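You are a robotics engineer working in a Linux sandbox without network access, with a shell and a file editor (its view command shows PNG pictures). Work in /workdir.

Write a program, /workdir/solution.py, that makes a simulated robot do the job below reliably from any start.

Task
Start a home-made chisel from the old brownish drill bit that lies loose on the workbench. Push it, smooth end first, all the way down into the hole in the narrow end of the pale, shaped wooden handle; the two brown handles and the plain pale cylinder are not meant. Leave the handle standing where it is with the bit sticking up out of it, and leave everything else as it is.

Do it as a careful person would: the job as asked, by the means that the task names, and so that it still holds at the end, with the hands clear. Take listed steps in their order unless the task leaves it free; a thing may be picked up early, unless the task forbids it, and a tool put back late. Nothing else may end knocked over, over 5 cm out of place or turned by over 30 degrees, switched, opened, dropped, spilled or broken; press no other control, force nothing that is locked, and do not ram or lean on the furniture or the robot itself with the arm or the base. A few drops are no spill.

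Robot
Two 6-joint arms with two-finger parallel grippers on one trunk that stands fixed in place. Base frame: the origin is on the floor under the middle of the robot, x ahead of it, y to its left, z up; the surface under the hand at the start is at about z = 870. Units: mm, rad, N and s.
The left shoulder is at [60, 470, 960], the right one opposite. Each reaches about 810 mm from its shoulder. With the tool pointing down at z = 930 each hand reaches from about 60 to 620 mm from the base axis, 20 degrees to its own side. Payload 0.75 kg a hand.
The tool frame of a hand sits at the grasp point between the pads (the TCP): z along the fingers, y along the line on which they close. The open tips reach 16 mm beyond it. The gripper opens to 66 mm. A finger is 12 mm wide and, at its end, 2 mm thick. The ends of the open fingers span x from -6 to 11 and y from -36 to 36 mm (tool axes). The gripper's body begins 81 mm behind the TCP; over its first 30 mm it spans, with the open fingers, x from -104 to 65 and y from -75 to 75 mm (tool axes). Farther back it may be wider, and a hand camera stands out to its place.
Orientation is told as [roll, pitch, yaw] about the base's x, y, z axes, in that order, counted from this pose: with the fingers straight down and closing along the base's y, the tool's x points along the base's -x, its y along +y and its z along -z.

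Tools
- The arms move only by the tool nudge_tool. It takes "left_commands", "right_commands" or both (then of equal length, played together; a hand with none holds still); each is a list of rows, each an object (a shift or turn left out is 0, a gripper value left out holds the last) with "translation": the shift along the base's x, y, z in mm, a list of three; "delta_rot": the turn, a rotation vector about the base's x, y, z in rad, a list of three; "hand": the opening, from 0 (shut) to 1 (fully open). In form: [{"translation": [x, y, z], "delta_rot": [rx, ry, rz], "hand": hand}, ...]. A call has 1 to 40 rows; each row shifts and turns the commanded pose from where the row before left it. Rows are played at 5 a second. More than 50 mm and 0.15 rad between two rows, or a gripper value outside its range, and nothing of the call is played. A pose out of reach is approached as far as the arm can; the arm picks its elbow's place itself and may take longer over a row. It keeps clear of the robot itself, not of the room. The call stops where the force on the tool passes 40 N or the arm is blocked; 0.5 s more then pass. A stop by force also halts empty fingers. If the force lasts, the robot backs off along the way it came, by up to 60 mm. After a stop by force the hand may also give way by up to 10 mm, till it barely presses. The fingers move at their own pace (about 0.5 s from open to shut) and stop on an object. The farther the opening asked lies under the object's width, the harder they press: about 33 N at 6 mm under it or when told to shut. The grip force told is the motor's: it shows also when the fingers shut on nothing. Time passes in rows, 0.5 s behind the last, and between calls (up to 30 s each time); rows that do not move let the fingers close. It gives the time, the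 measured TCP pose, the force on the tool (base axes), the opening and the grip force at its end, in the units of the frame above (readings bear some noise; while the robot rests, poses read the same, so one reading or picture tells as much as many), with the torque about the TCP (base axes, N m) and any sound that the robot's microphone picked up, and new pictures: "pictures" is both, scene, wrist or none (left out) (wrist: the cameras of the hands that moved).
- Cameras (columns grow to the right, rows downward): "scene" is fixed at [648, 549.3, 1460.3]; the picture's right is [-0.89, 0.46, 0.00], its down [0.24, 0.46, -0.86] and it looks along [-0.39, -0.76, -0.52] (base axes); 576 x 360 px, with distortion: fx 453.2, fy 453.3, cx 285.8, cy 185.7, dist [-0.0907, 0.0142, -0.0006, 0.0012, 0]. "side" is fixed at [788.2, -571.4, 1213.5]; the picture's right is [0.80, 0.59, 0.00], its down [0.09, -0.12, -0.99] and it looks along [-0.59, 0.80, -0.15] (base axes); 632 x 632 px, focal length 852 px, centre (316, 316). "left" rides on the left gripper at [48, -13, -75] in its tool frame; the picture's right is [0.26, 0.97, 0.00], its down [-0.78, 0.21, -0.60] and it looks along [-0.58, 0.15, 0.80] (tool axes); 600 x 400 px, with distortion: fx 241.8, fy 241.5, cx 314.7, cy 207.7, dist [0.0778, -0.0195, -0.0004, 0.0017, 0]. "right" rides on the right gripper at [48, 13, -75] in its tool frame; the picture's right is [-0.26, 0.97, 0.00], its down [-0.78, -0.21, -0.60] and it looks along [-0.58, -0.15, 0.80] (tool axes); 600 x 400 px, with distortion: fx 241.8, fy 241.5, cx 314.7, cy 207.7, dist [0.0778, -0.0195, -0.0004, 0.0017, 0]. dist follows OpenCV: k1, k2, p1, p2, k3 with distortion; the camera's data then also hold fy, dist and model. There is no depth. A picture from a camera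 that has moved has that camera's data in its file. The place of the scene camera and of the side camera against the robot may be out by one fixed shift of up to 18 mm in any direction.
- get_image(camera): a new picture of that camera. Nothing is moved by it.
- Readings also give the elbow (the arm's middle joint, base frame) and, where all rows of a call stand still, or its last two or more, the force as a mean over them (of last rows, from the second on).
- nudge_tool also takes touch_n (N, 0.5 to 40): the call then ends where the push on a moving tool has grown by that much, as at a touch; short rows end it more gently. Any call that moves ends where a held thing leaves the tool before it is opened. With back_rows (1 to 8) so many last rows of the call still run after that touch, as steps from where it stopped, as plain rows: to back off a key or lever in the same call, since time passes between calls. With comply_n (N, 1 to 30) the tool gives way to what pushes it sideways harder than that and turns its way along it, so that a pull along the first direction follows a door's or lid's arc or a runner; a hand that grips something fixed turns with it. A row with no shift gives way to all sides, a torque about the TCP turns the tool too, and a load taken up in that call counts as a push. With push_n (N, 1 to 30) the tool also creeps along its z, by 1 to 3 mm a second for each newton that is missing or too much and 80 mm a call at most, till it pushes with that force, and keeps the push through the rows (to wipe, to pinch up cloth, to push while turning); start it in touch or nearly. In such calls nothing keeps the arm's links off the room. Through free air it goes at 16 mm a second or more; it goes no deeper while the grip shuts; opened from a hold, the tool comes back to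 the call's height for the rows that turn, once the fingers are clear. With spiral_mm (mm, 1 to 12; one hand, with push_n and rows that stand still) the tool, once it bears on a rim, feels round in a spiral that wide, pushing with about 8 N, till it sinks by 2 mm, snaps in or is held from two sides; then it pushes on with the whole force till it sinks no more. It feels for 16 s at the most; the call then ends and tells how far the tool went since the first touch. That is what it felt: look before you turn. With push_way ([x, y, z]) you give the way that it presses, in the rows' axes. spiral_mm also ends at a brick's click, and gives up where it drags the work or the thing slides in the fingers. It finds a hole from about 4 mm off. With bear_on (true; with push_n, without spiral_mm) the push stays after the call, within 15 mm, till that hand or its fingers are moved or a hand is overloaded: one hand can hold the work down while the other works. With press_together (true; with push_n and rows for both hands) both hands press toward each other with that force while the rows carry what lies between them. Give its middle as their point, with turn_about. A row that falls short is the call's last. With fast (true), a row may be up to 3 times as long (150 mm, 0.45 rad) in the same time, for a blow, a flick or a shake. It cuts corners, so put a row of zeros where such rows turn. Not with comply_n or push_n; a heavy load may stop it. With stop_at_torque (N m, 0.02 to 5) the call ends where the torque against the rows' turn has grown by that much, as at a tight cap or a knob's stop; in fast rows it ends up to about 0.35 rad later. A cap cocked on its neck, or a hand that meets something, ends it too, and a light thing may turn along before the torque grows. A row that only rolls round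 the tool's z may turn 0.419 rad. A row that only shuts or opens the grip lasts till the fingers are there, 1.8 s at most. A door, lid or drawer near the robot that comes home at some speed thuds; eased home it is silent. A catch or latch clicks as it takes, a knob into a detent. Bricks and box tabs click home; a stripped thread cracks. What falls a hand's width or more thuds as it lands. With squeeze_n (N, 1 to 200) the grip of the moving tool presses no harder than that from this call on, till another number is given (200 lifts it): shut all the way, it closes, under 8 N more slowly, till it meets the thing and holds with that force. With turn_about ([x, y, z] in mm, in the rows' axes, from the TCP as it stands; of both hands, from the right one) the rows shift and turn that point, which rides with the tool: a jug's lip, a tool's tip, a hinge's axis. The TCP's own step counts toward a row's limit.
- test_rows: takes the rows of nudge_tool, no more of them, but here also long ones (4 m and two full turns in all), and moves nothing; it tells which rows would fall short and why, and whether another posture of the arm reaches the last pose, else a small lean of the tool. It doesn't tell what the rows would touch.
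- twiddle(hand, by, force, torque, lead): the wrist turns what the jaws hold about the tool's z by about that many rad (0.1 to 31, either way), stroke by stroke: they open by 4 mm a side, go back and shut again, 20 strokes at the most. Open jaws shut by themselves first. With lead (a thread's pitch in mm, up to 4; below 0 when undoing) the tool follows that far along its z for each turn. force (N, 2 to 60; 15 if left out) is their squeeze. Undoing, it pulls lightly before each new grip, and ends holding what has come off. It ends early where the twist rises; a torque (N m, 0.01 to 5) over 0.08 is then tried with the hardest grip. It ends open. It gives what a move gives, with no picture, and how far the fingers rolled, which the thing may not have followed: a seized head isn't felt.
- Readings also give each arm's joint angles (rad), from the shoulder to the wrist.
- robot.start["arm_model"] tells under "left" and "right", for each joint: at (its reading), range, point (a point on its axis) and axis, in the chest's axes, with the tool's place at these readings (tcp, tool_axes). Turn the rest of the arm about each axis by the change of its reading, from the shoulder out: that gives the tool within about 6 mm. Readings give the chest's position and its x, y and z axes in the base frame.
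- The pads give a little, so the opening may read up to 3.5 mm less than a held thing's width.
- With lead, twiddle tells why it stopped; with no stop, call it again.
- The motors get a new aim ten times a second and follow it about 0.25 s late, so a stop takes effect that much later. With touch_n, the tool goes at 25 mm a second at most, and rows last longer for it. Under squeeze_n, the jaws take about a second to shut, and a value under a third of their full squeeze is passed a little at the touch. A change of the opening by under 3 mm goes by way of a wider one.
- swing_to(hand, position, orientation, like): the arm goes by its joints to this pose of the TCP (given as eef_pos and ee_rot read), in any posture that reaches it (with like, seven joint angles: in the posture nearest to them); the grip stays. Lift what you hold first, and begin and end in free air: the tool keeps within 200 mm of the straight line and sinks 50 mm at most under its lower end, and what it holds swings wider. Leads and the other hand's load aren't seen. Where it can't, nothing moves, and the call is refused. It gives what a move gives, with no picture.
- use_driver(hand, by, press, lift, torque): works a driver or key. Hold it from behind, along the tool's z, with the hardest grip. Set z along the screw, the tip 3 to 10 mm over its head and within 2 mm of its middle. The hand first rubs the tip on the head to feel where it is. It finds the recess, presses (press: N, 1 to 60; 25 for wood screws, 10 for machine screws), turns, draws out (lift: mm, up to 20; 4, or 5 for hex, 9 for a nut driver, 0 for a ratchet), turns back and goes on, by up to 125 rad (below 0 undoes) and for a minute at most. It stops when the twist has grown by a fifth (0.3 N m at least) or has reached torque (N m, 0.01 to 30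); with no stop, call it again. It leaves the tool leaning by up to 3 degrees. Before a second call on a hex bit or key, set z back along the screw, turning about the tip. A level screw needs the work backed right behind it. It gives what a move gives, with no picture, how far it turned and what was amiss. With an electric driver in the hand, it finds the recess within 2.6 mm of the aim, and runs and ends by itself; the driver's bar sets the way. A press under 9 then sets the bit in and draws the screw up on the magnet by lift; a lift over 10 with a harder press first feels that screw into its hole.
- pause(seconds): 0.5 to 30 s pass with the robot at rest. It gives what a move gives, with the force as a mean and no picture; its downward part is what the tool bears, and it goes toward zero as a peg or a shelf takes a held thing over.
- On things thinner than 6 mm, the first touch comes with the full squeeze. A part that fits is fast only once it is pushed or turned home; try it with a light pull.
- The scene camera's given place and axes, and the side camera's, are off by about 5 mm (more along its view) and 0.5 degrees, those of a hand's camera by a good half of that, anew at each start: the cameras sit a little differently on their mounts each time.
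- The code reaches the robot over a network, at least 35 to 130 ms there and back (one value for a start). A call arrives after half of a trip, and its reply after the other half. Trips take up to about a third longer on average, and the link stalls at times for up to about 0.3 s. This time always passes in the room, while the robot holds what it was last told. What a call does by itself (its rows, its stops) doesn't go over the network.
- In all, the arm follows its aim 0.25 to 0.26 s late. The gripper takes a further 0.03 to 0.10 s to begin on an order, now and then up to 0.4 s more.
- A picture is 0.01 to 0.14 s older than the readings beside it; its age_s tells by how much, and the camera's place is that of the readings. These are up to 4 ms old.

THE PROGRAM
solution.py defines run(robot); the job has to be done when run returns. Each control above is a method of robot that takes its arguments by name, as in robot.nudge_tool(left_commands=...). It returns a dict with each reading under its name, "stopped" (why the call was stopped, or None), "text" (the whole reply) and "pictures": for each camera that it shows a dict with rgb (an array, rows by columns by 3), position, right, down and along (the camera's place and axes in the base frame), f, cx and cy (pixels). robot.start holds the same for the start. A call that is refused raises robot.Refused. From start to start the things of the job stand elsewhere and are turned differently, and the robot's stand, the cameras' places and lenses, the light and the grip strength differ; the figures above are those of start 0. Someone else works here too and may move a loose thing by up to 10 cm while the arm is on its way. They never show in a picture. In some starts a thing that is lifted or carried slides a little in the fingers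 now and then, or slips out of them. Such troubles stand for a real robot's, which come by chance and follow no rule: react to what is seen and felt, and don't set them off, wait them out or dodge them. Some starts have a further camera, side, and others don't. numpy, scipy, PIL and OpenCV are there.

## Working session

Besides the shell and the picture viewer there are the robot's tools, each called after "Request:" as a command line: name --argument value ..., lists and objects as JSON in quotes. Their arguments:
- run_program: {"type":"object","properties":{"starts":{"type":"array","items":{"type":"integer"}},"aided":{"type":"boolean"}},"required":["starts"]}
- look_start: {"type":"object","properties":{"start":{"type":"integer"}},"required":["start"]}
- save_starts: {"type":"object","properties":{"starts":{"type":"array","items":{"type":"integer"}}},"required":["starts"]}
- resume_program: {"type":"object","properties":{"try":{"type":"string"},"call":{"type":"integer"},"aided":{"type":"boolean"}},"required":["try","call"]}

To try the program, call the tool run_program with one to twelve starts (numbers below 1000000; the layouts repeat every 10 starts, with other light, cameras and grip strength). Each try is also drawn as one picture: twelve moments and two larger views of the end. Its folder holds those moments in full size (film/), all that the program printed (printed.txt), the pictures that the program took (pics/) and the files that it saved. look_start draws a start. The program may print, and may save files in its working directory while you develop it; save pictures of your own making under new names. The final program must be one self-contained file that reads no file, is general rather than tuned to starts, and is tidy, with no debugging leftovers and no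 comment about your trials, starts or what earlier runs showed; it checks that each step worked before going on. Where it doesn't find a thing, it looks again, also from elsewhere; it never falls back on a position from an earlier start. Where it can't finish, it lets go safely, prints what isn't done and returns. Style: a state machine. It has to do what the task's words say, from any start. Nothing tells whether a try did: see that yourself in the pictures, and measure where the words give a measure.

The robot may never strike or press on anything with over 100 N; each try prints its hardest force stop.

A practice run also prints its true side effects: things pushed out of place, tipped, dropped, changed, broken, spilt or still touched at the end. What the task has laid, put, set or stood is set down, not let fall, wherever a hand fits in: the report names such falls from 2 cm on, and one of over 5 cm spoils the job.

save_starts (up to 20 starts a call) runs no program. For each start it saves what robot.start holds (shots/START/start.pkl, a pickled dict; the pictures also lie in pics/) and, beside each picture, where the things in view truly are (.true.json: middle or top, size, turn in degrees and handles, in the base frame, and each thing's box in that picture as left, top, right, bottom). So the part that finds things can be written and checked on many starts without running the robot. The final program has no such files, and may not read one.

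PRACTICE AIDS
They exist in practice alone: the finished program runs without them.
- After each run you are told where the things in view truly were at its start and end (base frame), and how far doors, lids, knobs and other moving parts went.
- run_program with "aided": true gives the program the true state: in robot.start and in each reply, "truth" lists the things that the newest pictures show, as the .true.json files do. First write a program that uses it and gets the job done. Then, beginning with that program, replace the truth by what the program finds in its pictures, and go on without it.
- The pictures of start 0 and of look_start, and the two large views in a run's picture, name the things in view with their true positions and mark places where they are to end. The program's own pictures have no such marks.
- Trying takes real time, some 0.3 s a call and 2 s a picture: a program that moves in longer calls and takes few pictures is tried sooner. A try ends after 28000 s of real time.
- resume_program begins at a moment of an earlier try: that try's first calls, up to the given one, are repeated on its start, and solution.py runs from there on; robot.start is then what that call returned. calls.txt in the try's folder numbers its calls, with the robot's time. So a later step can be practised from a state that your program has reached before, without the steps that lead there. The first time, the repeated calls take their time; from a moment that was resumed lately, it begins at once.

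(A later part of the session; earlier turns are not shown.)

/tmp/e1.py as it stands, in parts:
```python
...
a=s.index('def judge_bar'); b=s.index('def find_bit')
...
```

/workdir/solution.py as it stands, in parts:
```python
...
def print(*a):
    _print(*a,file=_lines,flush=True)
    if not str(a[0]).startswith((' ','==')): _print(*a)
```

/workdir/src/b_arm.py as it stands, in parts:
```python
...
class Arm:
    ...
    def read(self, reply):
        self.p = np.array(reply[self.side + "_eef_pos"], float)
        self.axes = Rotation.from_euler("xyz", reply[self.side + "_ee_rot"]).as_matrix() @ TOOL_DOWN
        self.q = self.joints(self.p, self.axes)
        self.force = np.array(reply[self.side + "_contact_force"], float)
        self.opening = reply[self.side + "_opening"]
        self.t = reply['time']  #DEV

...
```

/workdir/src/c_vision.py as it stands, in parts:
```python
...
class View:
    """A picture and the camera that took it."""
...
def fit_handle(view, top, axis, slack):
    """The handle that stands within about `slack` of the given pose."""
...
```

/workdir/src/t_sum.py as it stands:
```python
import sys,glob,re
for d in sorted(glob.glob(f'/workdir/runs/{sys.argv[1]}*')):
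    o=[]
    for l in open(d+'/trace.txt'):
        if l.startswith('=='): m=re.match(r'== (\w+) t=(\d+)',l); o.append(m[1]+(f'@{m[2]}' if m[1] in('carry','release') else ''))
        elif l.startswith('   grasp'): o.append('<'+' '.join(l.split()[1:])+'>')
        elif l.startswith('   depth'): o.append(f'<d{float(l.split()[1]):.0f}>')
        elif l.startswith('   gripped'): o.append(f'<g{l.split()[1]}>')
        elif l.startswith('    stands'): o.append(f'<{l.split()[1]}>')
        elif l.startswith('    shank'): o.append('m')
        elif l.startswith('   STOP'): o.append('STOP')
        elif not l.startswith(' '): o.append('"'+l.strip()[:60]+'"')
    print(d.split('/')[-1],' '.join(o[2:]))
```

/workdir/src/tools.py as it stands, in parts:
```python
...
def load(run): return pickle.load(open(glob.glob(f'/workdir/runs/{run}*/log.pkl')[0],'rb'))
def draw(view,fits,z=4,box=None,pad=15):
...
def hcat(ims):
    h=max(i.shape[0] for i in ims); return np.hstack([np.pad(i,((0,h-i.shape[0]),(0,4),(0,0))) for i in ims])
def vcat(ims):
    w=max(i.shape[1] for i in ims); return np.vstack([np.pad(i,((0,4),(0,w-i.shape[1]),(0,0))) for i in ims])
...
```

Request:
run_program --starts '[1,3,5,7,8]' --aided true

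```text
start 1: the program ran to its end; ended at 181 s after 143 calls; force stops 0; side effects: none; picture: runs/016_start1/film.png
truly, at the start (base frame, mm): old drill bit middle [465.0, 138.0, 874.0], turned 65.0 degrees; ash chisel handle bore top [555.0, -50.0, 970.0], turned -90.0 degrees; thick drill bit middle [565.0, 288.0, 939.0], turned 124.0 degrees; cherry chisel handle middle [560.0, -130.0, 940.0], turned -90.0 degrees; copper ferrule middle [540.0, 170.0, 877.0], turned -90.0 degrees; ash chisel handle middle [555.0, -50.0, 940.0], turned -90.0 degrees; medium drill bit middle [565.0, 330.0, 936.0], turned 93.0 degrees; brass ferrule middle [545.0, 120.0, 877.0], turned -90.0 degrees; walnut chisel handle middle [560.0, 30.0, 940.0], turned -90.0 degrees; right eye shield middle [671.0, 115.0, 1099.0], turned to -0.0 degrees (shut 0.0, open 70.0); thin drill bit middle [565.0, 372.0, 927.0], turned -84.0 degrees; boring jig thumbscrew middle [581.0, -310.0, 1004.0], turned to 0.0 degrees (shut 0.0, open 900.0); drill bit block middle [565.0, 330.0, 888.0], turned -90.0 degrees; left eye shield middle [671.0, 385.0, 1099.0], turned to -0.0 degrees (shut 0.0, open 70.0); boring jig shoe middle [636.0, -310.0, 1004.0], slid to 0.0 (shut 0.0, open 5.0)
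truly, at the end (base frame, mm): old drill bit middle [555.0, -50.0, 1025.0], turned 74.0 degrees; ash chisel handle bore top [555.0, -50.0, 970.0], turned -90.0 degrees; cherry chisel handle middle [560.0, -130.0, 940.0], turned -90.0 degrees; walnut chisel handle middle [560.0, 30.0, 940.0], turned -90.0 degrees; boring jig thumbscrew middle [581.0, -310.0, 1004.0], turned to 0.0 degrees (shut 0.0, open 900.0); ash chisel handle middle [555.0, -50.0, 940.0], turned -90.0 degrees; right eye shield middle [671.0, 115.0, 1099.0], turned to -0.0 degrees (shut 0.0, open 70.0); boring jig shoe middle [636.0, -310.0, 1004.0], slid to 0.0 (shut 0.0, open 5.0); brass ferrule middle [545.0, 120.0, 877.0], turned -90.0 degrees; copper ferrule middle [540.0, 170.0, 877.0], turned -90.0 degrees; spare handle blank middle [670.0, -50.0, 940.0], turned -90.0 degrees; drill press chuck middle [660.0, -310.0, 1293.0], turned to 0.0 degrees (shut 0.0, open 360.0); foam wax pad middle [680.0, -135.0, 883.0]; thick drill bit middle [565.0, 288.0, 939.0], turned 124.0 degrees; lid middle [810.0, -145.0, 1080.0], turned -90.0 degrees; medium drill bit middle [565.0, 330.0, 936.0], turned 93.0 degrees
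truly, parts that move: right eye shield turns from 0 (shut) to 70 (open) degrees: -0 at the start, -0 to -0 on the way, -0 at the end; boring jig thumbscrew turns from 0 (shut) to 900 (open) degrees: 0 at the start, 0 to 0 on the way, 0 at the end; left eye shield turns from 0 (shut) to 70 (open) degrees: -0 at the start, -0 to -0 on the way, -0 at the end; boring jig shoe slides from 0 (shut) to 5 (open) mm: 0 at the start, 0 to 0 on the way, 0 at the end; drill press chuck turns from 0 (shut) to 360 (open) degrees: 0 at the start, 0 to 0 on the way, 0 at the end; grinder switch turns from -15 (shut) to 15 (open) degrees: -15 at the start, -15 to -15 on the way, -15 at the end; grinding wheels turns from 0 (shut) to 360 (open) degrees: 0 at the start, 0 to 0 on the way, 0 at the end
Done: the bit is seated in the pale handle.

start 3: the program ran to its end; ended at 422 s after 204 calls; force stops 0; side effects: bit held was dropped, not set down; picture: runs/016_start3/film.png
truly, at the start (base frame, mm): old drill bit middle [371.0, 87.0, 874.0], turned 47.0 degrees; ash chisel handle bore top [555.0, -50.0, 970.0], turned -90.0 degrees; cherry chisel handle middle [560.0, -130.0, 940.0], turned -90.0 degrees; ash chisel handle middle [555.0, -50.0, 940.0], turned -90.0 degrees; walnut chisel handle middle [560.0, 30.0, 940.0], turned -90.0 degrees; copper ferrule middle [540.0, 170.0, 877.0], turned -90.0 degrees; brass ferrule middle [545.0, 120.0, 877.0], turned -90.0 degrees; thick drill bit middle [565.0, 288.0, 939.0], turned 124.0 degrees; boring jig thumbscrew middle [581.0, -310.0, 1004.0], turned to 0.0 degrees (shut 0.0, open 900.0); right eye shield middle [671.0, 115.0, 1099.0], turned to -0.0 degrees (shut 0.0, open 70.0); medium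 drill bit middle [565.0, 330.0, 936.0], turned 93.0 degrees; thin drill bit middle [565.0, 372.0, 927.0], turned -84.0 degrees; spare handle blank middle [670.0, -50.0, 940.0], turned -90.0 degrees
truly, at the end (base frame, mm): old drill bit middle [524.0, -11.0, 874.0], turned -113.0 degrees; ash chisel handle bore top [555.0, -50.0, 970.0], turned -90.0 degrees; walnut chisel handle middle [560.0, 30.0, 940.0], turned -90.0 degrees; ash chisel handle middle [555.0, -50.0, 940.0], turned -90.0 degrees; cherry chisel handle middle [560.0, -130.0, 940.0], turned -90.0 degrees; right eye shield middle [671.0, 115.0, 1099.0], turned to -0.0 degrees (shut 0.0, open 70.0); brass ferrule middle [545.0, 120.0, 877.0], turned -90.0 degrees; copper ferrule middle [540.0, 170.0, 877.0], turned -90.0 degrees; boring jig thumbscrew middle [581.0, -310.0, 1004.0], turned to 0.0 degrees (shut 0.0, open 900.0); spare handle blank middle [670.0, -50.0, 940.0], turned -90.0 degrees; thick drill bit middle [565.0, 288.0, 939.0], turned 124.0 degrees; boring jig shoe middle [636.0, -310.0, 1004.0], slid to 0.0 (shut 0.0, open 5.0); drill press chuck middle [660.0, -310.0, 1293.0], turned to 0.0 degrees (shut 0.0, open 360.0); sanding block middle [560.0, -510.0, 885.0], turned 0.0 degrees; medium drill bit middle [565.0, 330.0, 936.0], turned 93.0 degrees; drill press switch middle [606.0, -310.0, 1418.0], turned to -15.0 degrees (shut -15.0, open 15.0)
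truly, parts that move: boring jig thumbscrew turns from 0 (shut) to 900 (open) degrees: 0 at the start, 0 to 0 on the way, 0 at the end; right eye shield turns from 0 (shut) to 70 (open) degrees: -0 at the start, -0 to -0 on the way, -0 at the end; boring jig shoe slides from 0 (shut) to 5 (open) mm: 0 at the start, 0 to 0 on the way, 0 at the end; drill press chuck turns from 0 (shut) to 360 (open) degrees: 0 at the start, 0 to 0 on the way, 0 at the end; drill press switch turns from -15 (shut) to 15 (open) degrees: -15 at the start, -15 to -15 on the way, -15 at the end; drill press quill slides from 0 (shut) to 86 (open) mm: -0 at the start, -0 to -0 on the way, -0 at the end; grinder switch turns from -15 (shut) to 15 (open) degrees: -15 at the start, -15 to -15 on the way, -15 at the end; left eye shield turns from 0 (shut) to 70 (open) degrees: -0 at the start, -0 to -0 on the way, -0 at the end
pick: the bit has left the fingers
pick: the bit has left the fingers
withdraw: stopped in row 1 (left hand): the held thing left the tool; the commanded pose is now the measured one
hover: the handle is not where it was
hover: the handle is not where it was
hover: the handle is not where it was
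hover: the handle is not where it was
hover: the handle is not where it was
hover: the handle is not where it was
Not done: the bit is not in the handle.

start 5: the program ran to its end; ended at 174 s after 128 calls; force stops 0; side effects: none; picture: runs/016_start5/film.png
truly, at the start (base frame, mm): old drill bit middle [392.0, 68.0, 874.0], turned 78.0 degrees; ash chisel handle bore top [555.0, -50.0, 970.0], turned -90.0 degrees; thick drill bit middle [565.0, 288.0, 939.0], turned 124.0 degrees; copper ferrule middle [540.0, 170.0, 877.0], turned -90.0 degrees; cherry chisel handle middle [560.0, -130.0, 940.0], turned -90.0 degrees; medium drill bit middle [565.0, 330.0, 936.0], turned 93.0 degrees; brass ferrule middle [545.0, 120.0, 877.0], turned -90.0 degrees; walnut chisel handle middle [560.0, 30.0, 940.0], turned -90.0 degrees; right eye shield middle [670.0, 115.0, 1099.0], turned to -0.0 degrees (shut 0.0, open 70.0); ash chisel handle middle [555.0, -50.0, 940.0], turned -90.0 degrees; thin drill bit middle [565.0, 372.0, 927.0], turned -84.0 degrees; boring jig thumbscrew middle [581.0, -310.0, 1004.0], turned to 0.0 degrees (shut 0.0, open 900.0); drill bit block middle [565.0, 330.0, 888.0], turned -90.0 degrees; left eye shield middle [670.0, 385.0, 1099.0], turned to -0.0 degrees (shut 0.0, open 70.0); boring jig shoe middle [637.0, -310.0, 1004.0], slid to 0.0 (shut 0.0, open 5.0); grinder switch middle [676.0, 250.0, 908.0], turned to -15.0 degrees (shut -15.0, open 15.0)
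truly, at the end (base frame, mm): old drill bit middle [554.0, -51.0, 1025.0], turned 39.0 degrees; ash chisel handle bore top [555.0, -50.0, 970.0], turned -90.0 degrees; boring jig thumbscrew middle [581.0, -310.0, 1004.0], turned to 0.0 degrees (shut 0.0, open 900.0); cherry chisel handle middle [560.0, -130.0, 940.0], turned -90.0 degrees; walnut chisel handle middle [560.0, 30.0, 940.0], turned -90.0 degrees; boring jig shoe middle [637.0, -310.0, 1004.0], slid to 0.0 (shut 0.0, open 5.0); ash chisel handle middle [555.0, -50.0, 940.0], turned -90.0 degrees; right eye shield middle [670.0, 115.0, 1099.0], turned to -0.0 degrees (shut 0.0, open 70.0); drill press chuck middle [660.0, -310.0, 1293.0], turned to 0.0 degrees (shut 0.0, open 360.0); brass ferrule middle [545.0, 120.0, 877.0], turned -90.0 degrees; copper ferrule middle [540.0, 170.0, 877.0], turned -90.0 degrees; spare handle blank middle [670.0, -50.0, 940.0], turned -90.0 degrees; drill press switch middle [606.0, -310.0, 1418.0], turned to -15.0 degrees (shut -15.0, open 15.0); foam wax pad middle [680.0, -135.0, 883.0]; drill press quill middle [660.0, -310.0, 1398.0], slid to -0.0 (shut 0.0, open 86.0); lid middle [810.0, -145.0, 1080.0], turned -90.0 degrees
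truly, parts that move: right eye shield turns from 0 (shut) to 70 (open) degrees: -0 at the start, -0 to -0 on the way, -0 at the end; boring jig thumbscrew turns from 0 (shut) to 900 (open) degrees: 0 at the start, 0 to 0 on the way, 0 at the end; left eye shield turns from 0 (shut) to 70 (open) degrees: -0 at the start, -0 to -0 on the way, -0 at the end; boring jig shoe slides from 0 (shut) to 5 (open) mm: 0 at the start, 0 to 0 on the way, 0 at the end; grinder switch turns from -15 (shut) to 15 (open) degrees: -15 at the start, -15 to -15 on the way, -15 at the end; drill press chuck turns from 0 (shut) to 360 (open) degrees: 0 at the start, 0 to 0 on the way, 0 at the end; drill press switch turns from -15 (shut) to 15 (open) degrees: -15 at the start, -15 to -15 on the way, -15 at the end; drill press quill slides from 0 (shut) to 86 (open) mm: -0 at the start, -0 to -0 on the way, -0 at the end
Done: the bit is seated in the pale handle.

start 7: the program ran to its end; ended at 159 s after 123 calls; force stops 0; side effects: none; picture: runs/016_start7/film.png
truly, at the start (base frame, mm): old drill bit middle [360.0, 6.0, 874.0], turned 24.0 degrees; ash chisel handle bore top [605.0, -50.0, 970.0], turned -90.0 degrees; cherry chisel handle middle [610.0, -130.0, 940.0], turned -90.0 degrees; walnut chisel handle middle [610.0, 30.0, 940.0], turned -90.0 degrees; ash chisel handle middle [605.0, -50.0, 940.0], turned -90.0 degrees; brass ferrule middle [595.0, 120.0, 877.0], turned -90.0 degrees; copper ferrule middle [590.0, 170.0, 877.0], turned -90.0 degrees; boring jig thumbscrew middle [631.0, -310.0, 1004.0], turned to 0.0 degrees (shut 0.0, open 900.0); thick drill bit middle [615.0, 288.0, 939.0], turned 124.0 degrees; right eye shield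 middle [720.0, 115.0, 1099.0], turned to -0.0 degrees (shut 0.0, open 70.0)
truly, at the end (base frame, mm): old drill bit middle [606.0, -51.0, 1025.0], turned 37.0 degrees; ash chisel handle bore top [605.0, -50.0, 970.0], turned -90.0 degrees; right eye shield middle [720.0, 115.0, 1099.0], turned to -0.0 degrees (shut 0.0, open 70.0); cherry chisel handle middle [610.0, -130.0, 940.0], turned -90.0 degrees; ash chisel handle middle [605.0, -50.0, 940.0], turned -90.0 degrees; walnut chisel handle middle [610.0, 30.0, 940.0], turned -90.0 degrees; brass ferrule middle [595.0, 120.0, 877.0], turned -90.0 degrees; boring jig thumbscrew middle [631.0, -310.0, 1004.0], turned to 0.0 degrees (shut 0.0, open 900.0); copper ferrule middle [590.0, 170.0, 877.0], turned -90.0 degrees; thick drill bit middle [615.0, 288.0, 939.0], turned 124.0 degrees; spare handle blank middle [720.0, -50.0, 940.0], turned -90.0 degrees; boring jig shoe middle [686.0, -310.0, 1004.0], slid to 0.0 (shut 0.0, open 5.0); medium drill bit middle [615.0, 330.0, 936.0], turned 93.0 degrees; left eye shield middle [720.0, 385.0, 1099.0], turned to -0.0 degrees (shut 0.0, open 70.0); grinder switch middle [726.0, 250.0, 908.0], turned to -15.0 degrees (shut -15.0, open 15.0); grinding wheels middle [810.0, 250.0, 1020.0], turned to 0.0 degrees (shut 0.0, open 360.0)
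truly, parts that move: boring jig thumbscrew turns from 0 (shut) to 900 (open) degrees: 0 at the start, 0 to 0 on the way, 0 at the end; right eye shield turns from 0 (shut) to 70 (open) degrees: -0 at the start, -0 to -0 on the way, -0 at the end; left eye shield turns from 0 (shut) to 70 (open) degrees: -0 at the start, -0 to -0 on the way, -0 at the end; boring jig shoe slides from 0 (shut) to 5 (open) mm: 0 at the start, 0 to 0 on the way, 0 at the end; drill press chuck turns from 0 (shut) to 360 (open) degrees: 0 at the start, 0 to 0 on the way, 0 at the end; drill press switch turns from -15 (shut) to 15 (open) degrees: -15 at the start, -15 to -15 on the way, -15 at the end; grinder switch turns from -15 (shut) to 15 (open) degrees: -15 at the start, -15 to -15 on the way, -15 at the end; grinding wheels turns from 0 (shut) to 360 (open) degrees: 0 at the start, 0 to 0 on the way, 0 at the end
Done: the bit is seated in the pale handle.

start 8: the program ran to its end; ended at 147 s after 111 calls; force stops 0; side effects: none; picture: runs/016_start8/film.png
truly, at the start (base frame, mm): old drill bit middle [351.0, 157.0, 874.0], turned 179.0 degrees; ash chisel handle bore top [555.0, -50.0, 970.0], turned -90.0 degrees; cherry chisel handle middle [560.0, -130.0, 940.0], turned -90.0 degrees; ash chisel handle middle [555.0, -50.0, 940.0], turned -90.0 degrees; walnut chisel handle middle [560.0, 30.0, 940.0], turned -90.0 degrees; copper ferrule middle [540.0, 170.0, 877.0], turned -90.0 degrees; brass ferrule middle [545.0, 120.0, 877.0], turned -90.0 degrees; thick drill bit middle [565.0, 288.0, 939.0], turned 124.0 degrees; boring jig thumbscrew middle [581.0, -310.0, 1004.0], turned to 0.0 degrees (shut 0.0, open 900.0); right eye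 shield middle [670.0, 115.0, 1099.0], turned to -0.0 degrees (shut 0.0, open 70.0); medium drill bit middle [565.0, 330.0, 936.0], turned 93.0 degrees
truly, at the end (base frame, mm): old drill bit middle [554.0, -51.0, 1025.0], turned 30.0 degrees; ash chisel handle bore top [555.0, -50.0, 970.0], turned -90.0 degrees; walnut chisel handle middle [560.0, 30.0, 940.0], turned -90.0 degrees; boring jig thumbscrew middle [581.0, -310.0, 1004.0], turned to 0.0 degrees (shut 0.0, open 900.0); ash chisel handle middle [555.0, -50.0, 940.0], turned -90.0 degrees; cherry chisel handle middle [560.0, -130.0, 940.0], turned -90.0 degrees; drill press chuck middle [660.0, -310.0, 1293.0], turned to 0.0 degrees (shut 0.0, open 360.0); boring jig shoe middle [637.0, -310.0, 1004.0], slid to 0.0 (shut 0.0, open 5.0); right eye shield middle [670.0, 115.0, 1099.0], turned to -0.0 degrees (shut 0.0, open 70.0); brass ferrule middle [545.0, 120.0, 877.0], turned -90.0 degrees; spare handle blank middle [670.0, -50.0, 940.0], turned -90.0 degrees; copper ferrule middle [540.0, 170.0, 877.0], turned -90.0 degrees; drill press quill middle [660.0, -310.0, 1398.0], slid to -0.0 (shut 0.0, open 86.0); drill press feed lever middle [710.0, -218.0, 1410.0], turned to -0.0 degrees (shut 0.0, open 130.0); thick drill bit middle [565.0, 288.0, 939.0], turned 124.0 degrees; foam wax pad middle [680.0, -135.0, 883.0]
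truly, parts that move: boring jig thumbscrew turns from 0 (shut) to 900 (open) degrees: 0 at the start, 0 to 0 on the way, 0 at the end; right eye shield turns from 0 (shut) to 70 (open) degrees: -0 at the start, -0 to -0 on the way, -0 at the end; boring jig shoe slides from 0 (shut) to 5 (open) mm: 0 at the start, 0 to 0 on the way, 0 at the end; drill press chuck turns from 0 (shut) to 360 (open) degrees: 0 at the start, 0 to 0 on the way, 0 at the end; drill press quill slides from 0 (shut) to 86 (open) mm: -0 at the start, -0 to -0 on the way, -0 at the end; grinder switch turns from -15 (shut) to 15 (open) degrees: -15 at the start, -15 to -15 on the way, -15 at the end; grinding wheels turns from 0 (shut) to 360 (open) degrees: 0 at the start, 0 to 0 on the way, 0 at the end; drill press feed lever turns from 0 (shut) to 130 (open) degrees: -0 at the start, -0 to -0 on the way, -0 at the end
Done: the bit is seated in the pale handle.
```

```bash
cd /workdir/src; python3 t_sum.py 016; grep -v -E '^     (press|sink)|^    bar|^    handle' ../runs/016_start3/trace.txt | cut -c1-210 | sed -E 's/ lag \[[^]]*\]//; s/ q \[[^]]*\]//' | head -75
```

```text
016_start1 <0.8 left -15 0 0 20> approach <-1.2 left -15 0 0 20> descend pick <g6.5> carry@44 spot hover m m align m m m m m enter seat <d43> release@165 check <0.64> "Done: the bit is seated in the pale handle."
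016_start3 <0.8 left -15 0 0 20> approach <-1.3 left -15 0 0 20> descend pick <g6.3> STOP "pick: the bit has left the fingers" withdraw survey <-0.8 left -15 0 0 20> approach <-1.2 left -15 0 0 20> descend pick <g6.4> "pick: the bit has left the fingers" withdraw STOP "withdraw: stopped in row 1 (left hand): the held thing left " withdraw survey <-0.8 left -15 0 0 20> approach <-1.2 left -15 0 0 20> descend pick <g6.2> carry@129 spot hover "hover: the handle is not where it was" withdraw survey carry@178 spot hover "hover: the handle is not where it was" withdraw survey carry@227 spot hover "hover: the handle is not where it was" withdraw survey carry@277 spot hover "hover: the handle is not where it was" withdraw survey carry@327 spot hover "hover: the handle is not where it was" withdraw survey carry@376 spot hover "hover: the handle is not where it was" withdraw "Not done: the bit is not in the handle." STOP
016_start5 <0.2 left -7 0 0 20> approach <-1.4 left -7 0 0 20> approach <-1.5 left -7 0 0 20> descend pick <g6.3> carry@45 spot hover m align m m enter seat <d43> release@155 check <0.67> "Done: the bit is seated in the pale handle."
016_start7 <0.2 right 0 0 0 20> approach <-1.7 right 0 0 0 20> descend pick <g6.6> carry@43 spot hover m align m m enter seat <d40> release@140 check <0.74> "Done: the bit is seated in the pale handle."
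016_start8 <1.0 left -15 0 0 20> approach <-1.4 left -15 0 0 20> descend pick <g6.3> carry@43 spot hover m align m m m enter seat <d44> release@127 check <0.76> "Done: the bit is seated in the pale handle."
== begin t=0.0 cpu=1 [old 371 87 874 y47 t0] [ash 555 -50 940 y-90 t0]
== survey t=1.6 cpu=1 [old 371 87 874 y47 t0] [ash 555 -50 940 y-90 t0]
   stock (array([378.7,  80.6, 874. ]), 45) mouths [array([ 562.6,  -64.3, 1010. ]), array([ 581.8,  -75.8, 1010. ])] posts [[679.0, -59.0], [571.0, 25.0], [562.0, -68.0], [571.0, -140.0], [633.0, -1.0], [741.0
   grasp 0.8 left -15 0 0 20
== approach t=1.6 cpu=8 [old 371 87 874 y47 t0] [ash 555 -50 940 y-90 t0]
   right t=12.9 travel [ 300. -400. 1150.] err [-5.9 -0.4  7.4] F [11.4  3.8 11.3]
   left t=15.5 travel [ 368.2   84.6 1059.2] err [ 0.4 -0.7  3.8] F [-9.7  9.8 -4.2]
   stock (array([378. ,  83.9, 874. ]), 45) mouths [array([ 558.7,  -61.4, 1010. ])] posts [[675.0, -58.0], [567.0, 26.0], [567.0, -139.0], [558.0, -67.0], [633.0, -1.0], [741.0, -88.0]]
   grasp -1.3 left -15 0 0 20
== descend t=15.5 cpu=12 [old 371 87 874 y47 t0] [ash 555 -50 940 y-90 t0]
   left t=21.7 travel [369.7  75.6 962.9] err [-0.2  1.3  0.2] F [-0.2  1.   5. ]
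   seen (array([375.5,  83.9, 874. ]), 45, np.float64(116.5), np.float32(8.1))
   left t=23.6 travel [365.1  73.6 917.1] err [-0.3 -0.6  2.1] F [ 2.1 -1.9  5.3]
   seen (array([374.6,  84.7, 874. ]), 45, np.float64(118.5), np.float32(9.8))
== pick t=23.6 cpu=13 [old 371 87 874 y47 t0] [ash 555 -50 940 y-90 t0]
   gripped 6.3 [-4.4 -2.  -1.4] [old 371 86 874 y46 t1] [ash 555 -50 940 y-90 t0]
   left t=41.0 travel [370.6  80.9 943.1] err [ 1.2  0.5 -0.7] F [-0.8 -0.8 -8.3]
   STOP left stopped in row 8 (left hand): the held thing left the tool; the commanded pose is now the measured one [ 388.9  111.5 1069.3] [11.  -8.7  7.8] [-0.7  0.6  0.8 -0.3  1.7 -1.5]
pick: the bit has left the fingers
== withdraw t=43.5 cpu=13 [old 350 55 874 y55 t18] [ash 555 -50 940 y-90 t0]
   left t=45.6 travel [ 398.6  128.2 1136.6] err [-2.9  2.4 12.6] F [ 14.6 -11.4   9.9]
   left t=50.1 travel [ 300.  400. 1150.] err [-4.2  4.   4.3] F [10.5 -4.7  7.6]
== survey t=50.9 cpu=13 [old 350 55 874 y55 t18] [ash 555 -50 940 y-90 t0]
   stock (array([340.1,  22.5, 874. ]), 55) mouths [array([ 544.4,  -91.8, 1010. ])] posts [[661.0, -85.0], [553.0, -1.0], [553.0, -166.0], [547.0, -94.0], [633.0, -1.0], [741.0, -88.0]]
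   grasp -0.8 left -15 0 0 20
== approach t=50.9 cpu=18 [old 350 55 874 y55 t18] [ash 555 -50 940 y-90 t0]
   left t=60.9 travel [ 332.3   25.2 1059.1] err [-2.   0.3  2.4] F [-12.8  19.2  -9.2]
   stock (array([358.3,  50.9, 874. ]), 53) mouths [array([ 561.9,  -64.9, 1010. ])] posts [[679.0, -57.0], [571.0, 27.0], [565.0, -66.0], [571.0, -138.0], [633.0, -1.0], [741.0, -88.0]]
   grasp -1.2 left -15 0 0 20
== descend t=60.9 cpu=22 [old 350 55 874 y55 t18] [ash 555 -50 940 y-90 t0]
   left t=66.4 travel [351.2  41.5 962.9] err [-0.1  0.4  0.9] F [ 1.4 -2.7  6.4]
   seen (array([354.7,  52.1, 874. ]), 52, np.float64(116.0), np.float32(11.7))
   left t=68.2 travel [345.8  40.5 917.1] err [0.  0.4 1.2] F [ 2.2 -2.4  5.3]
   seen (array([354. ,  52.9, 874. ]), 52, np.float64(118.0), np.float32(8.6))
== pick t=68.2 cpu=22 [old 350 55 874 y55 t18] [ash 555 -50 940 y-90 t0]
   gripped 6.4 [-7.3 -2.8 -2.6] [old 348 55 874 y53 t23] [ash 555 -50 940 y-90 t0]
pick: the bit has left the fingers
== withdraw t=84.4 cpu=22 [old 351 58 874 y53 t54] [ash 555 -50 940 y-90 t0]
   STOP left stopped in row 1 (left hand): the held thing left the tool; the commanded pose is now the measured one [348.3  49.2 945.4] [ 1.9 -0.8  2.9] [-0.9  0.7  1.  -0.3  1.4 -1.7]
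withdraw: stopped in row 1 (left hand): the held thing left the tool; the commanded pose is now the measured one
== withdraw t=85.3 cpu=23 [old 351 58 874 y53 t54] [ash 555 -50 940 y-90 t0]
   left t=88.2 travel [ 359.8   62.1 1120. ] err [-2.2 -0.7 13.1] F [ 4.2 -5.6 -2.1]
   left t=93.4 travel [ 300.  400. 1150.] err [-5.   1.6  5.5] F [ 9.8 -4.4  7.7]
== survey t=94.2 cpu=23 [old 351 58 874 y53 t54] [ash 555 -50 940 y-90 t0]
   stock (array([340.7,  25.8, 874. ]), 53) mouths [array([ 544.3,  -91.7, 1010. ])] posts [[661.0, -84.0], [553.0, -0.0], [547.0, -93.0], [553.0, -165.0], [633.0, -1.0], [741.0, -88.0]]
   grasp -0.8 left -15 0 0 20
== approach t=94.2 cpu=27 [old 351 58 874 y53 t54] [ash 555 -50 940 y-90 t0]
   left t=102.7 travel [ 331.8   30.  1059. ] err [0.9 0.9 4.3] F [-13.2  18.   -8.9]
   stock (array([359.7,  55.1, 874. ]), 51) mouths [array([ 562.1,  -64.8, 1010. ])] posts [[679.0, -57.0], [571.0, 27.0], [565.0, -66.0], [571.0, -138.0], [633.0, -1.0], [741.0, -88.0]]
   grasp -1.2 left -15 0 0 20
== descend t=102.7 cpu=31 [old 351 58 874 y53 t54] [ash 555 -50 940 y-90 t0]
   left t=108.4 travel [352.3  46.1 962.9] err [-0.4  1.4  2.2] F [ 1.5 -2.3  6. ]
   seen (array([356.2,  55.8, 874. ]), 50, np.float64(115.0), np.float32(10.2))
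   left t=110.2 travel [346.8  44.6 917.1] err [-1.1  1.9  2.3] F [ 0.3 -0.3  4.2]
   seen (array([354.9,  56.5, 874. ]), 50, np.float64(117.0), np.float32(9.5))
== pick t=110.2 cpu=31 [old 351 58 874 y53 t54] [ash 555 -50 940 y-90 t0]
   gripped 6.2 [-6.6  1.1 -2.1] [old 348 59 874 y51 t50] [ash 555 -50 940 y-90 t0]
   left t=127.2 travel [348.5  55.2 942.6] err [-0.1  0.9 -1. ] F [-1.  -0.3 -8.8]
   left t=129.4 travel [ 364.3   86.8 1066.9] err [-1.8 -1.2  0.2] F [-0.1 -1.1 -8.5]
== carry t=129.4 cpu=31 [old 373 101 1056 y52 t43] [ash 555 -50 940 y-90 t0]
   left t=142.8 travel [ 447.3    1.5 1153.6] err [-0.6 -0.7 -2.2] F [ 0.8 -4.9  3. ]
== spot t=142.8 cpu=32 [old 467 3 1138 y-142 t91] [ash 555 -50 940 y-90 t0]
   stations hold -30 ['az 43 [  0  15 115] cost 4.0 sight 25', 'az 60 [-35.   0. 102.] cost 3.0 sight 66']
   right t=147.6 travel [ 424.3 -153.  1102.1] err [-2.2 -1.2  3.2] F [-10.   -7.7  -3.4]
   spot [556.8 -47.6 995.5] [[655.0, -56.0], [547.0, -56.0], [550.0, 19.0], [559.0, -131.0], [700.0, -38.0]]
   stations hold -18 ['az 55 [  0  15 115] cost 2.9 sight 38', 'az 65 [-45.   0. 127.] cost 3.3 sight 70']
   right t=151.9 travel [ 497.5 -132.3 1062.6] err [-1.8  0.9  2.6] F [-14.2  -7.4  -4.3]
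== hover t=151.9 cpu=34 [old 467 3 1135 y-150 t90] [ash 555 -50 940 y-90 t0]
   left t=154.4 travel [ 544.8  -43.8 1128.6] err [ 0.1 -0.8 -0.4] F [-15.   21.2  -0.8]
    see [555.4 -38.  994.5] [3.9 6.3] outline 0.75 rim 0.25 hole 1.08 tint 0.14 bright -0.49
hover: the handle is not where it was
== withdraw t=157.8 cpu=35 [old 566 -39 1113 y-134 t91] [ash 555 -50 940 y-90 t0]
   right t=160.2 travel [ 463.3 -178.9 1120. ] err [-1.8 -2.8  3.5] F [14.8  6.6  4.8]
   left t=162.0 travel [ 480.7  -24.3 1120. ] err [ 0.4 -1.3 -5.2] F [ 11.8 -18.9  -3.9]
   left t=173.7 travel [ 300.  400. 1150.] err [-3.7  0.3  5.3] F [10.5 -3.8  7.9]
```

View /workdir/runs/016_start3/film.png

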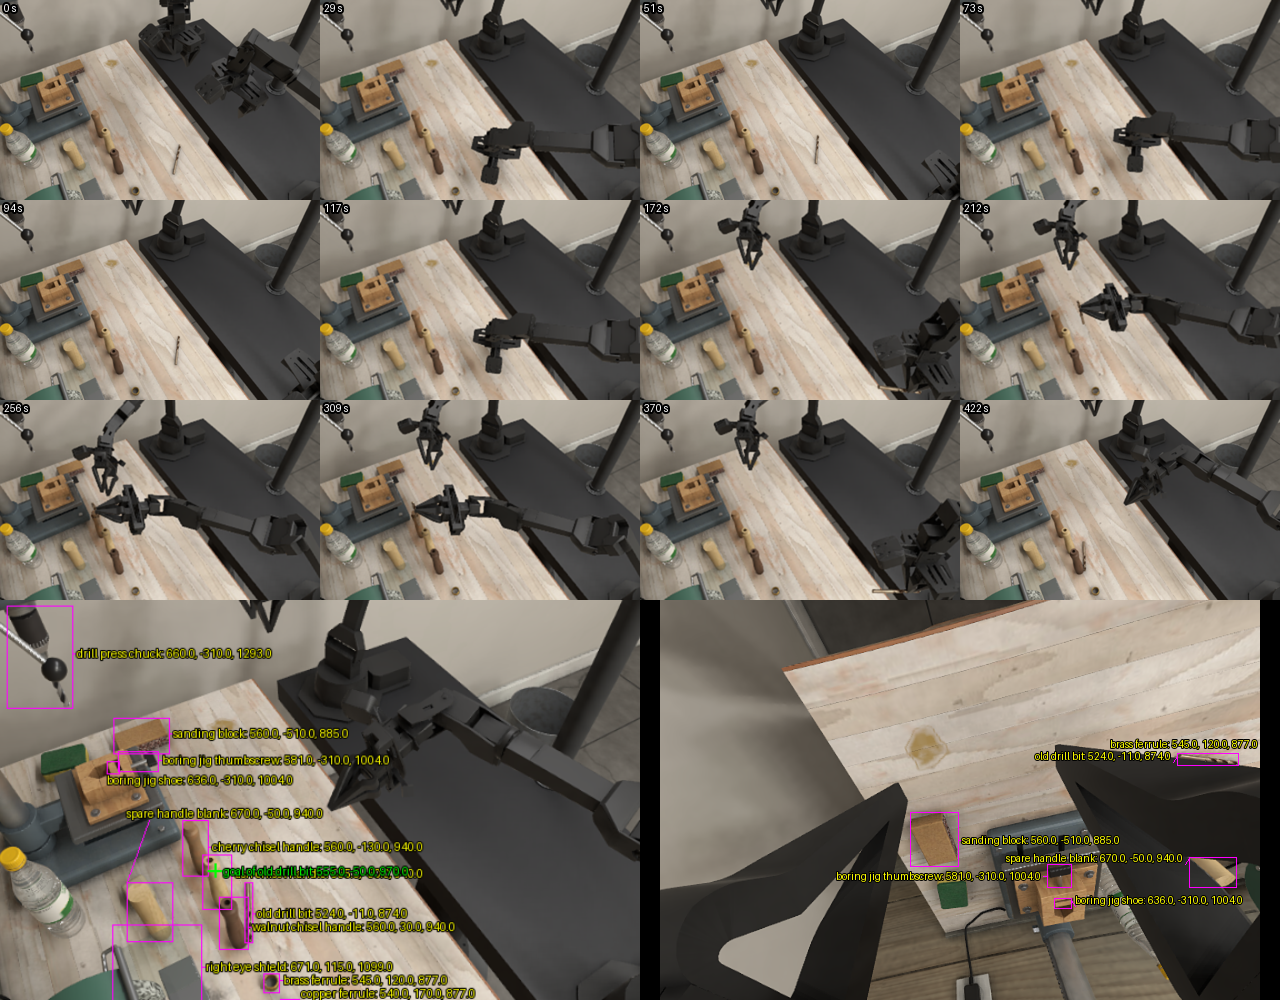

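```bash
cd /workdir/src; cat > t_see.py <<'E'
exec(open('/workdir/src/tools.py').read())
ims=[]
for arg in sys.argv[1:]:
    run,k=arg.split(':')
    e=[e for e in load(run) if e[0]=='see'][int(k)]
    v=View(e[1]); h=fit_handle(v,e[2],e[3],2); print(h.top,np.degrees(h.axis[:2]),h.info)
    ims+= [cv2.resize(e[1]['rgb'][...,::-1],None,fx=1.2,fy=1.2),draw(v,[v.fit],3)]
cv2.imwrite('/workdir/view/a.png',vcat([hcat(ims[i:i+2]) for i in range(0,len(ims),2)]))
E
python3 t_see.py 016_start3:0; grep -E '^    see|spot \[|stations' ../runs/016_start3/trace.txt | cut -c1-150; grep -n -i -E 'left the|slid|slip' ../runs/016_start3/calls.txt | cut -c1-300; tail -5 ../runs/016_start3/calls.txt | cut -c1-300
```

```text
[554.4 -38.7 995.7] [3.6 6.2] outline 0.75 rim 0.25 hole 1.09 tint 0.14 bright -0.49
   stations hold -30 ['az 43 [  0  15 115] cost 4.0 sight 25', 'az 60 [-35.   0. 102.] cost 3.0 sight 66']
   spot [556.8 -47.6 995.5] [[655.0, -56.0], [547.0, -56.0], [550.0, 19.0], [559.0, -131.0], [700.0, -38.0]]
   stations hold -18 ['az 55 [  0  15 115] cost 2.9 sight 38', 'az 65 [-45.   0. 127.] cost 3.3 sight 70']
    see [555.4 -38.  994.5] [3.9 6.3] outline 0.75 rim 0.25 hole 1.08 tint 0.14 bright -0.49
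   stations hold -30 ['az 45 [  0  15 115] cost 3.3 sight 28', 'az 60 [-35.   0. 102.] cost 3.0 sight 66']
   spot [556.6 -46.7 992.9] [[651.0, -56.0], [546.0, -56.0], [546.0, 19.0], [555.0, -134.0], [696.0, -38.0]]
   stations hold -15 ['az 58 [  0  15 115] cost 2.9 sight 40', 'az 68 [-45.   0. 127.] cost 3.2 sight 73']
    see [552.8 -39.4 992.6] [2.8 5.8] outline 0.85 rim 0.33 hole 1.05 tint 0.14 bright -0.48
   stations hold -30 ['az 45 [  0  15 115] cost 3.3 sight 28', 'az 60 [-35.   0. 102.] cost 3.2 sight 66']
   spot [555.8 -47.1 993.6] [[651.0, -56.0], [546.0, -56.0], [546.0, 19.0], [555.0, -131.0], [696.0, -38.0]]
   stations hold -15 ['az 58 [  0  15 115] cost 2.9 sight 40', 'az 68 [-45.   0. 127.] cost 3.3 sight 73']
    see [552.5 -39.8 992.6] [2.6 5.6] outline 0.84 rim 0.33 hole 1.03 tint 0.14 bright -0.48
   stations hold -30 ['az 45 [  0  15 115] cost 3.3 sight 28', 'az 60 [-35.   0. 102.] cost 3.0 sight 66']
   spot [555.5 -47.2 993.7] [[651.0, -55.0], [546.0, -55.0], [546.0, 20.0], [555.0, -133.0], [696.0, -37.0]]
   stations hold -18 ['az 55 [  0  15 115] cost 2.9 sight 38', 'az 68 [-45.   0. 127.] cost 3.3 sight 73']
    see [553.8 -39.3 993. ] [2.8 5.6] outline 0.81 rim 0.33 hole 1.02 tint 0.13 bright -0.47
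   stations hold -30 ['az 45 [  0  15 115] cost 3.3 sight 28', 'az 60 [-35.   0. 102.] cost 3.0 sight 66']
   spot [556.  -46.4 993.9] [[651.0, -57.0], [546.0, -54.0], [546.0, 18.0], [555.0, -132.0], [696.0, -39.0]]
   stations hold -15 ['az 58 [  0  15 115] cost 2.9 sight 40', 'az 68 [-45.   0. 127.] cost 3.3 sight 73']
    see [552.5 -39.7 992.6] [2.6 5.6] outline 0.83 rim 0.38 hole 1.01 tint 0.14 bright -0.48
   stations hold -30 ['az 45 [  0  15 115] cost 3.3 sight 28', 'az 60 [-35.   0. 102.] cost 3.0 sight 66']
   spot [556.  -46.9 993.7] [[651.0, -56.0], [546.0, -56.0], [546.0, 19.0], [555.0, -131.0], [696.0, -38.0]]
   stations hold -15 ['az 58 [  0  15 115] cost 2.9 sight 40', 'az 68 [-45.   0. 127.] cost 3.3 sight 73']
    see [552.4 -39.9 992.8] [2.7 5.6] outline 0.85 rim 0.38 hole 1.04 tint 0.13 bright -0.49
200 409.0 s nudge_tool
201 410.9 s nudge_tool
202 414.6 s nudge_tool
203 420.1 s nudge_tool
204 422.1 s nudge_tool
```

View /workdir/view/a.png

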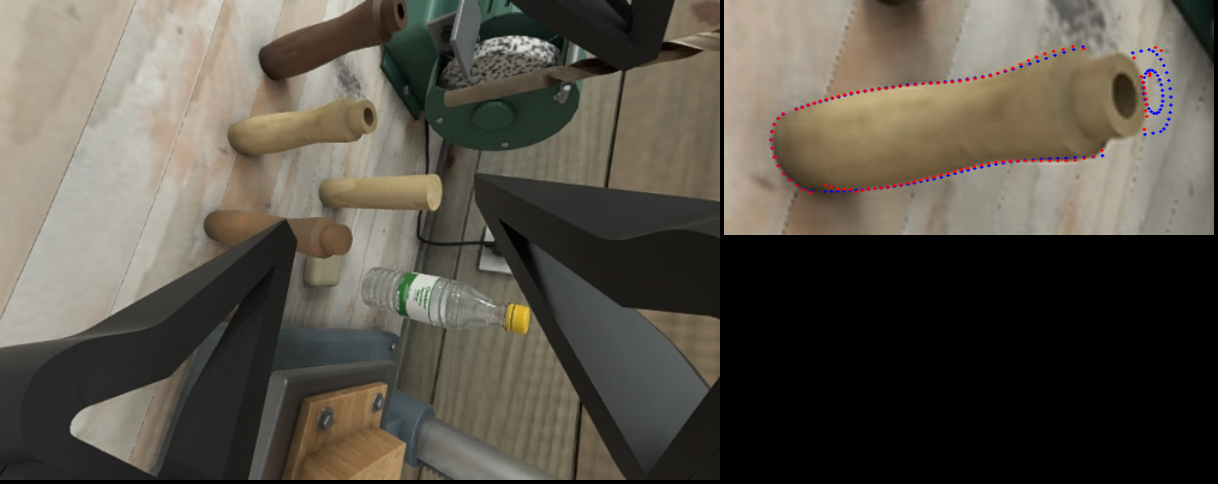

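```bash
cd /workdir/src; tail -9 ../runs/016_start3/trace.txt | cut -c1-230; python3 - <<'E'
exec(open('/workdir/src/tools.py').read())
L=load('016_start3')
for e in L:
    if len(e)==3 and isinstance(e[2],dict) and 'left_opening' in e[2]:
        r=e[2]; t=r['time']
        if 33<t<46 or 78<t<86 or 121<t<131 or t>400 or (t>131 and e[0]=='nudge_tool' and int(t)%7==0):
            b=[x for x in r.get('truth',[]) if x['name']=='old drill bit']
            print(t,e[0][:5],np.round(r['left_eef_pos'],1),r['left_opening'],r['left_finger_force'],np.round(r['left_contact_force']),b and np.round(b[0]['centre'],1),r.get('sound',''),[k for k in r if 'sound' in k or 'heard' in k])
E
```

```text
    see [552.4 -39.9 992.8] [2.7 5.6] outline 0.85 rim 0.38 hole 1.04 tint 0.13 bright -0.49
hover: the handle is not where it was
== withdraw t=406.6 cpu=70 [old 574 -39 1108 y-28 t102] [ash 555 -50 940 y-90 t0]
Not done: the bit is not in the handle.
   right t=409.0 travel [ 468.2 -183.2 1120. ] err [-2.1 -1.   4.3] q [25.  9. 86. 42. 42. 36.] lag [ 2. 37. -8. -2.  6.  5.] F [14.8  7.8  3.7]
   left t=410.9 travel [ 479.7  -25.  1120. ] err [ 0.7 -0.5 -4.5] q [-62.  47.  64. 122.  58.  55.] lag [  2.  52.  -4. -10.  -4.   6.] F [ 11.6 -20.4  -3.7]
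   right t=414.6 travel [ 300. -400. 1150.] err [-4.  -2.   6.6] q [ 16.  -8.  80.  -0. 107.  16.] lag [ 1. 23. 11.  4. -3.  6.] F [ 1.   2.  -9.2]
   STOP left stopped in row 23 (left hand): the held thing left the tool; the commanded pose is now the measured one [ 438.6   19.  1099.4] [ 3.3 -7.4  5.3] [-1.2  0.7  0.9  1.2  1.3 -0. ]
   left t=422.1 travel [ 373.    13.9 1123.4] err [-1.1  2.3  7.4] q [-75.  37.  55.  70.  79.  -3.] lag [ 1. 29.  4.  8. -8.  5.] F [  5.9 -18.6   2.1]
33.8 nudge [362.6  72.2 883.6] 23.7 0.2 [-5. 11. 19.] [371.  87. 874.]  []
34.5 nudge [362.6  72.2 883.6] 23.7 0.1 [-10.  17.  14.] [371.  87. 874.]  []
35.3 nudge [362.3  72.5 883.7] 24.7 0.1 [-12.  16.   9.] [371.  87. 874.]  []
36.1 nudge [362.1  72.6 883.8] 24.9 0.1 [-10.  16.   6.] [371.  87. 874.]  []
36.9 nudge [361.7  72.5 884. ] 25.3 0.5 [-10.  15.   2.] [371.  87. 874.]  []
37.6 nudge [358.4  71.5 884.3] 25.2 0.0 [-12.  14.  -2.] [371.  87. 874.]  []
39.2 nudge [358.5  70.9 885.2] 6.3 33.1 [-11.  14.   0.] [371.  86. 874.]  []
41.0 nudge [371.8  81.4 942.4] 6.3 33.0 [-1. -1. -8.] [385.  97. 931.]  []
43.5 nudge [ 388.9  111.5 1069.3] 0.2 25.0 [11. -9.  8.] [350.  55. 874.]  []
45.6 nudge [ 395.7  130.6 1149.2] 0.2 25.0 [ 15. -11.  10.] [350.  55. 874.]  []
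78.7 nudge [344.7  39.  883.5] 24.6 0.0 [ 4.  5. 15.] [350.  55. 874.]  []
79.5 nudge [344.3  39.3 883.6] 25.4 0.0 [-5. 14.  8.] [350.  55. 874.]  []
80.2 nudge [343.1  39.5 883.8] 26.0 1.4 [-8. 15.  2.] [350.  55. 874.]  []
81.0 nudge [338.1  38.2 884. ] 25.3 0.2 [-11.  17.   0.] [350.  55. 874.]  []
82.6 nudge [336.5  36.9 884. ] 6.4 32.5 [-11.  15.  -0.] [348.  55. 874.]  []
84.4 nudge [347.9  49.  942.6] 0.0 22.8 [-1. -0. -8.] [351.  58. 874.]  []
85.3 nudge [348.3  49.2 945.4] 0.0 22.9 [ 2. -1.  3.] [351.  58. 874.]  []
121.5 nudge [343.7  42.6 883.8] 25.0 1.0 [-7. 13.  8.] [351.  58. 874.]  []
122.3 nudge [343.5  42.7 883.9] 25.5 1.8 [-8. 12.  3.] [351.  58. 874.]  []
123.0 nudge [342.4  43.5 883.8] 25.5 1.3 [-6.  9.  2.] [351.  58. 874.]  []
123.8 nudge [340.4  44.9 884. ] 25.0 0.6 [-6.  9.  0.] [351.  58. 874.]  []
125.4 nudge [337.7  44.9 884.5] 6.2 33.0 [-11.  14.   0.] [348.  59. 874.]  []
127.2 nudge [348.4  56.1 941.6] 6.2 33.2 [-1. -0. -9.] [358.  71. 931.]  []
129.4 nudge [ 362.5   85.6 1067.1] 6.2 33.0 [-0. -1. -8.] [ 373.  101. 1056.]  []
147.6 nudge [ 447.3    0.7 1149.8] 6.1 32.9 [ 0. -2.  1.] [ 467.    3. 1136.]  []
154.4 nudge [ 544.9  -44.6 1128.2] 6.4 32.5 [-15.  21.  -1.] [ 566.  -39. 1113.]  []
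259.5 nudge [ 543.7  -41.4 1129.4] 6.2 33.3 [-10.  14.  -0.] [ 565.  -36. 1113.]  []
273.0 nudge [ 295.7  400.8 1154.6] 6.2 32.6 [11. -4.  8.] [ 314.  401. 1144.]  []
301.5 nudge [ 443.5    1.5 1157. ] 6.2 32.7 [-6.  9.  0.] [ 465.    2. 1143.]  []
308.9 nudge [ 543.3  -44.  1129.3] 6.2 33.0 [-10.  14.  -0.] [ 566.  -39. 1114.]  []
322.3 nudge [ 294.8  400.4 1153.2] 6.2 32.9 [11. -4.  9.] [ 314.  401. 1142.]  []
350.4 nudge [ 442.9    1.5 1156.4] 6.2 33.3 [-4.  8.  2.] [ 468.    0. 1142.]  []
400.5 nudge [ 443.7    0.4 1157.2] 6.2 33.5 [-5.  8.  1.] [ 471.   -2. 1138.]  []
402.9 nudge [ 544.8  -42.3 1129.4] 6.2 33.1 [-14.  22.  -1.] [ 573.  -39. 1108.]  []
404.1 pause [ 545.   -42.2 1129.5] 6.2 33.0 [-12.  19.  -0.] [ 574.  -39. 1108.]  []
405.4 pause [ 545.1  -42.2 1129.7] 6.2 32.8 [-12.  18.  -0.] [ 574.  -39. 1108.]  []
406.6 pause [ 545.2  -42.1 1129.7] 6.2 32.7 [-11.  16.   0.] [ 574.  -39. 1108.]  []
409.0 nudge [ 545.4  -42.3 1129.8] 6.2 33.5 [-9. 14.  0.] [ 574.  -39. 1108.]  []
410.9 nudge [ 480.4  -25.5 1115.5] 6.2 33.4 [ 12. -20.  -4.] [ 509.  -22. 1094.]  []
414.6 nudge [ 479.9  -25.2 1116.3] 6.2 32.6 [  9. -16.  -3.] [ 509.  -21. 1095.]  []
420.1 nudge [ 438.6   19.  1099.4] 0.3 25.0 [ 3. -7.  5.] [524. -11. 874.]  ['heard']
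422.1 nudge [ 371.9   16.2 1130.8] 0.3 24.7 [  6. -19.   2.] [524. -11. 874.]  []
```

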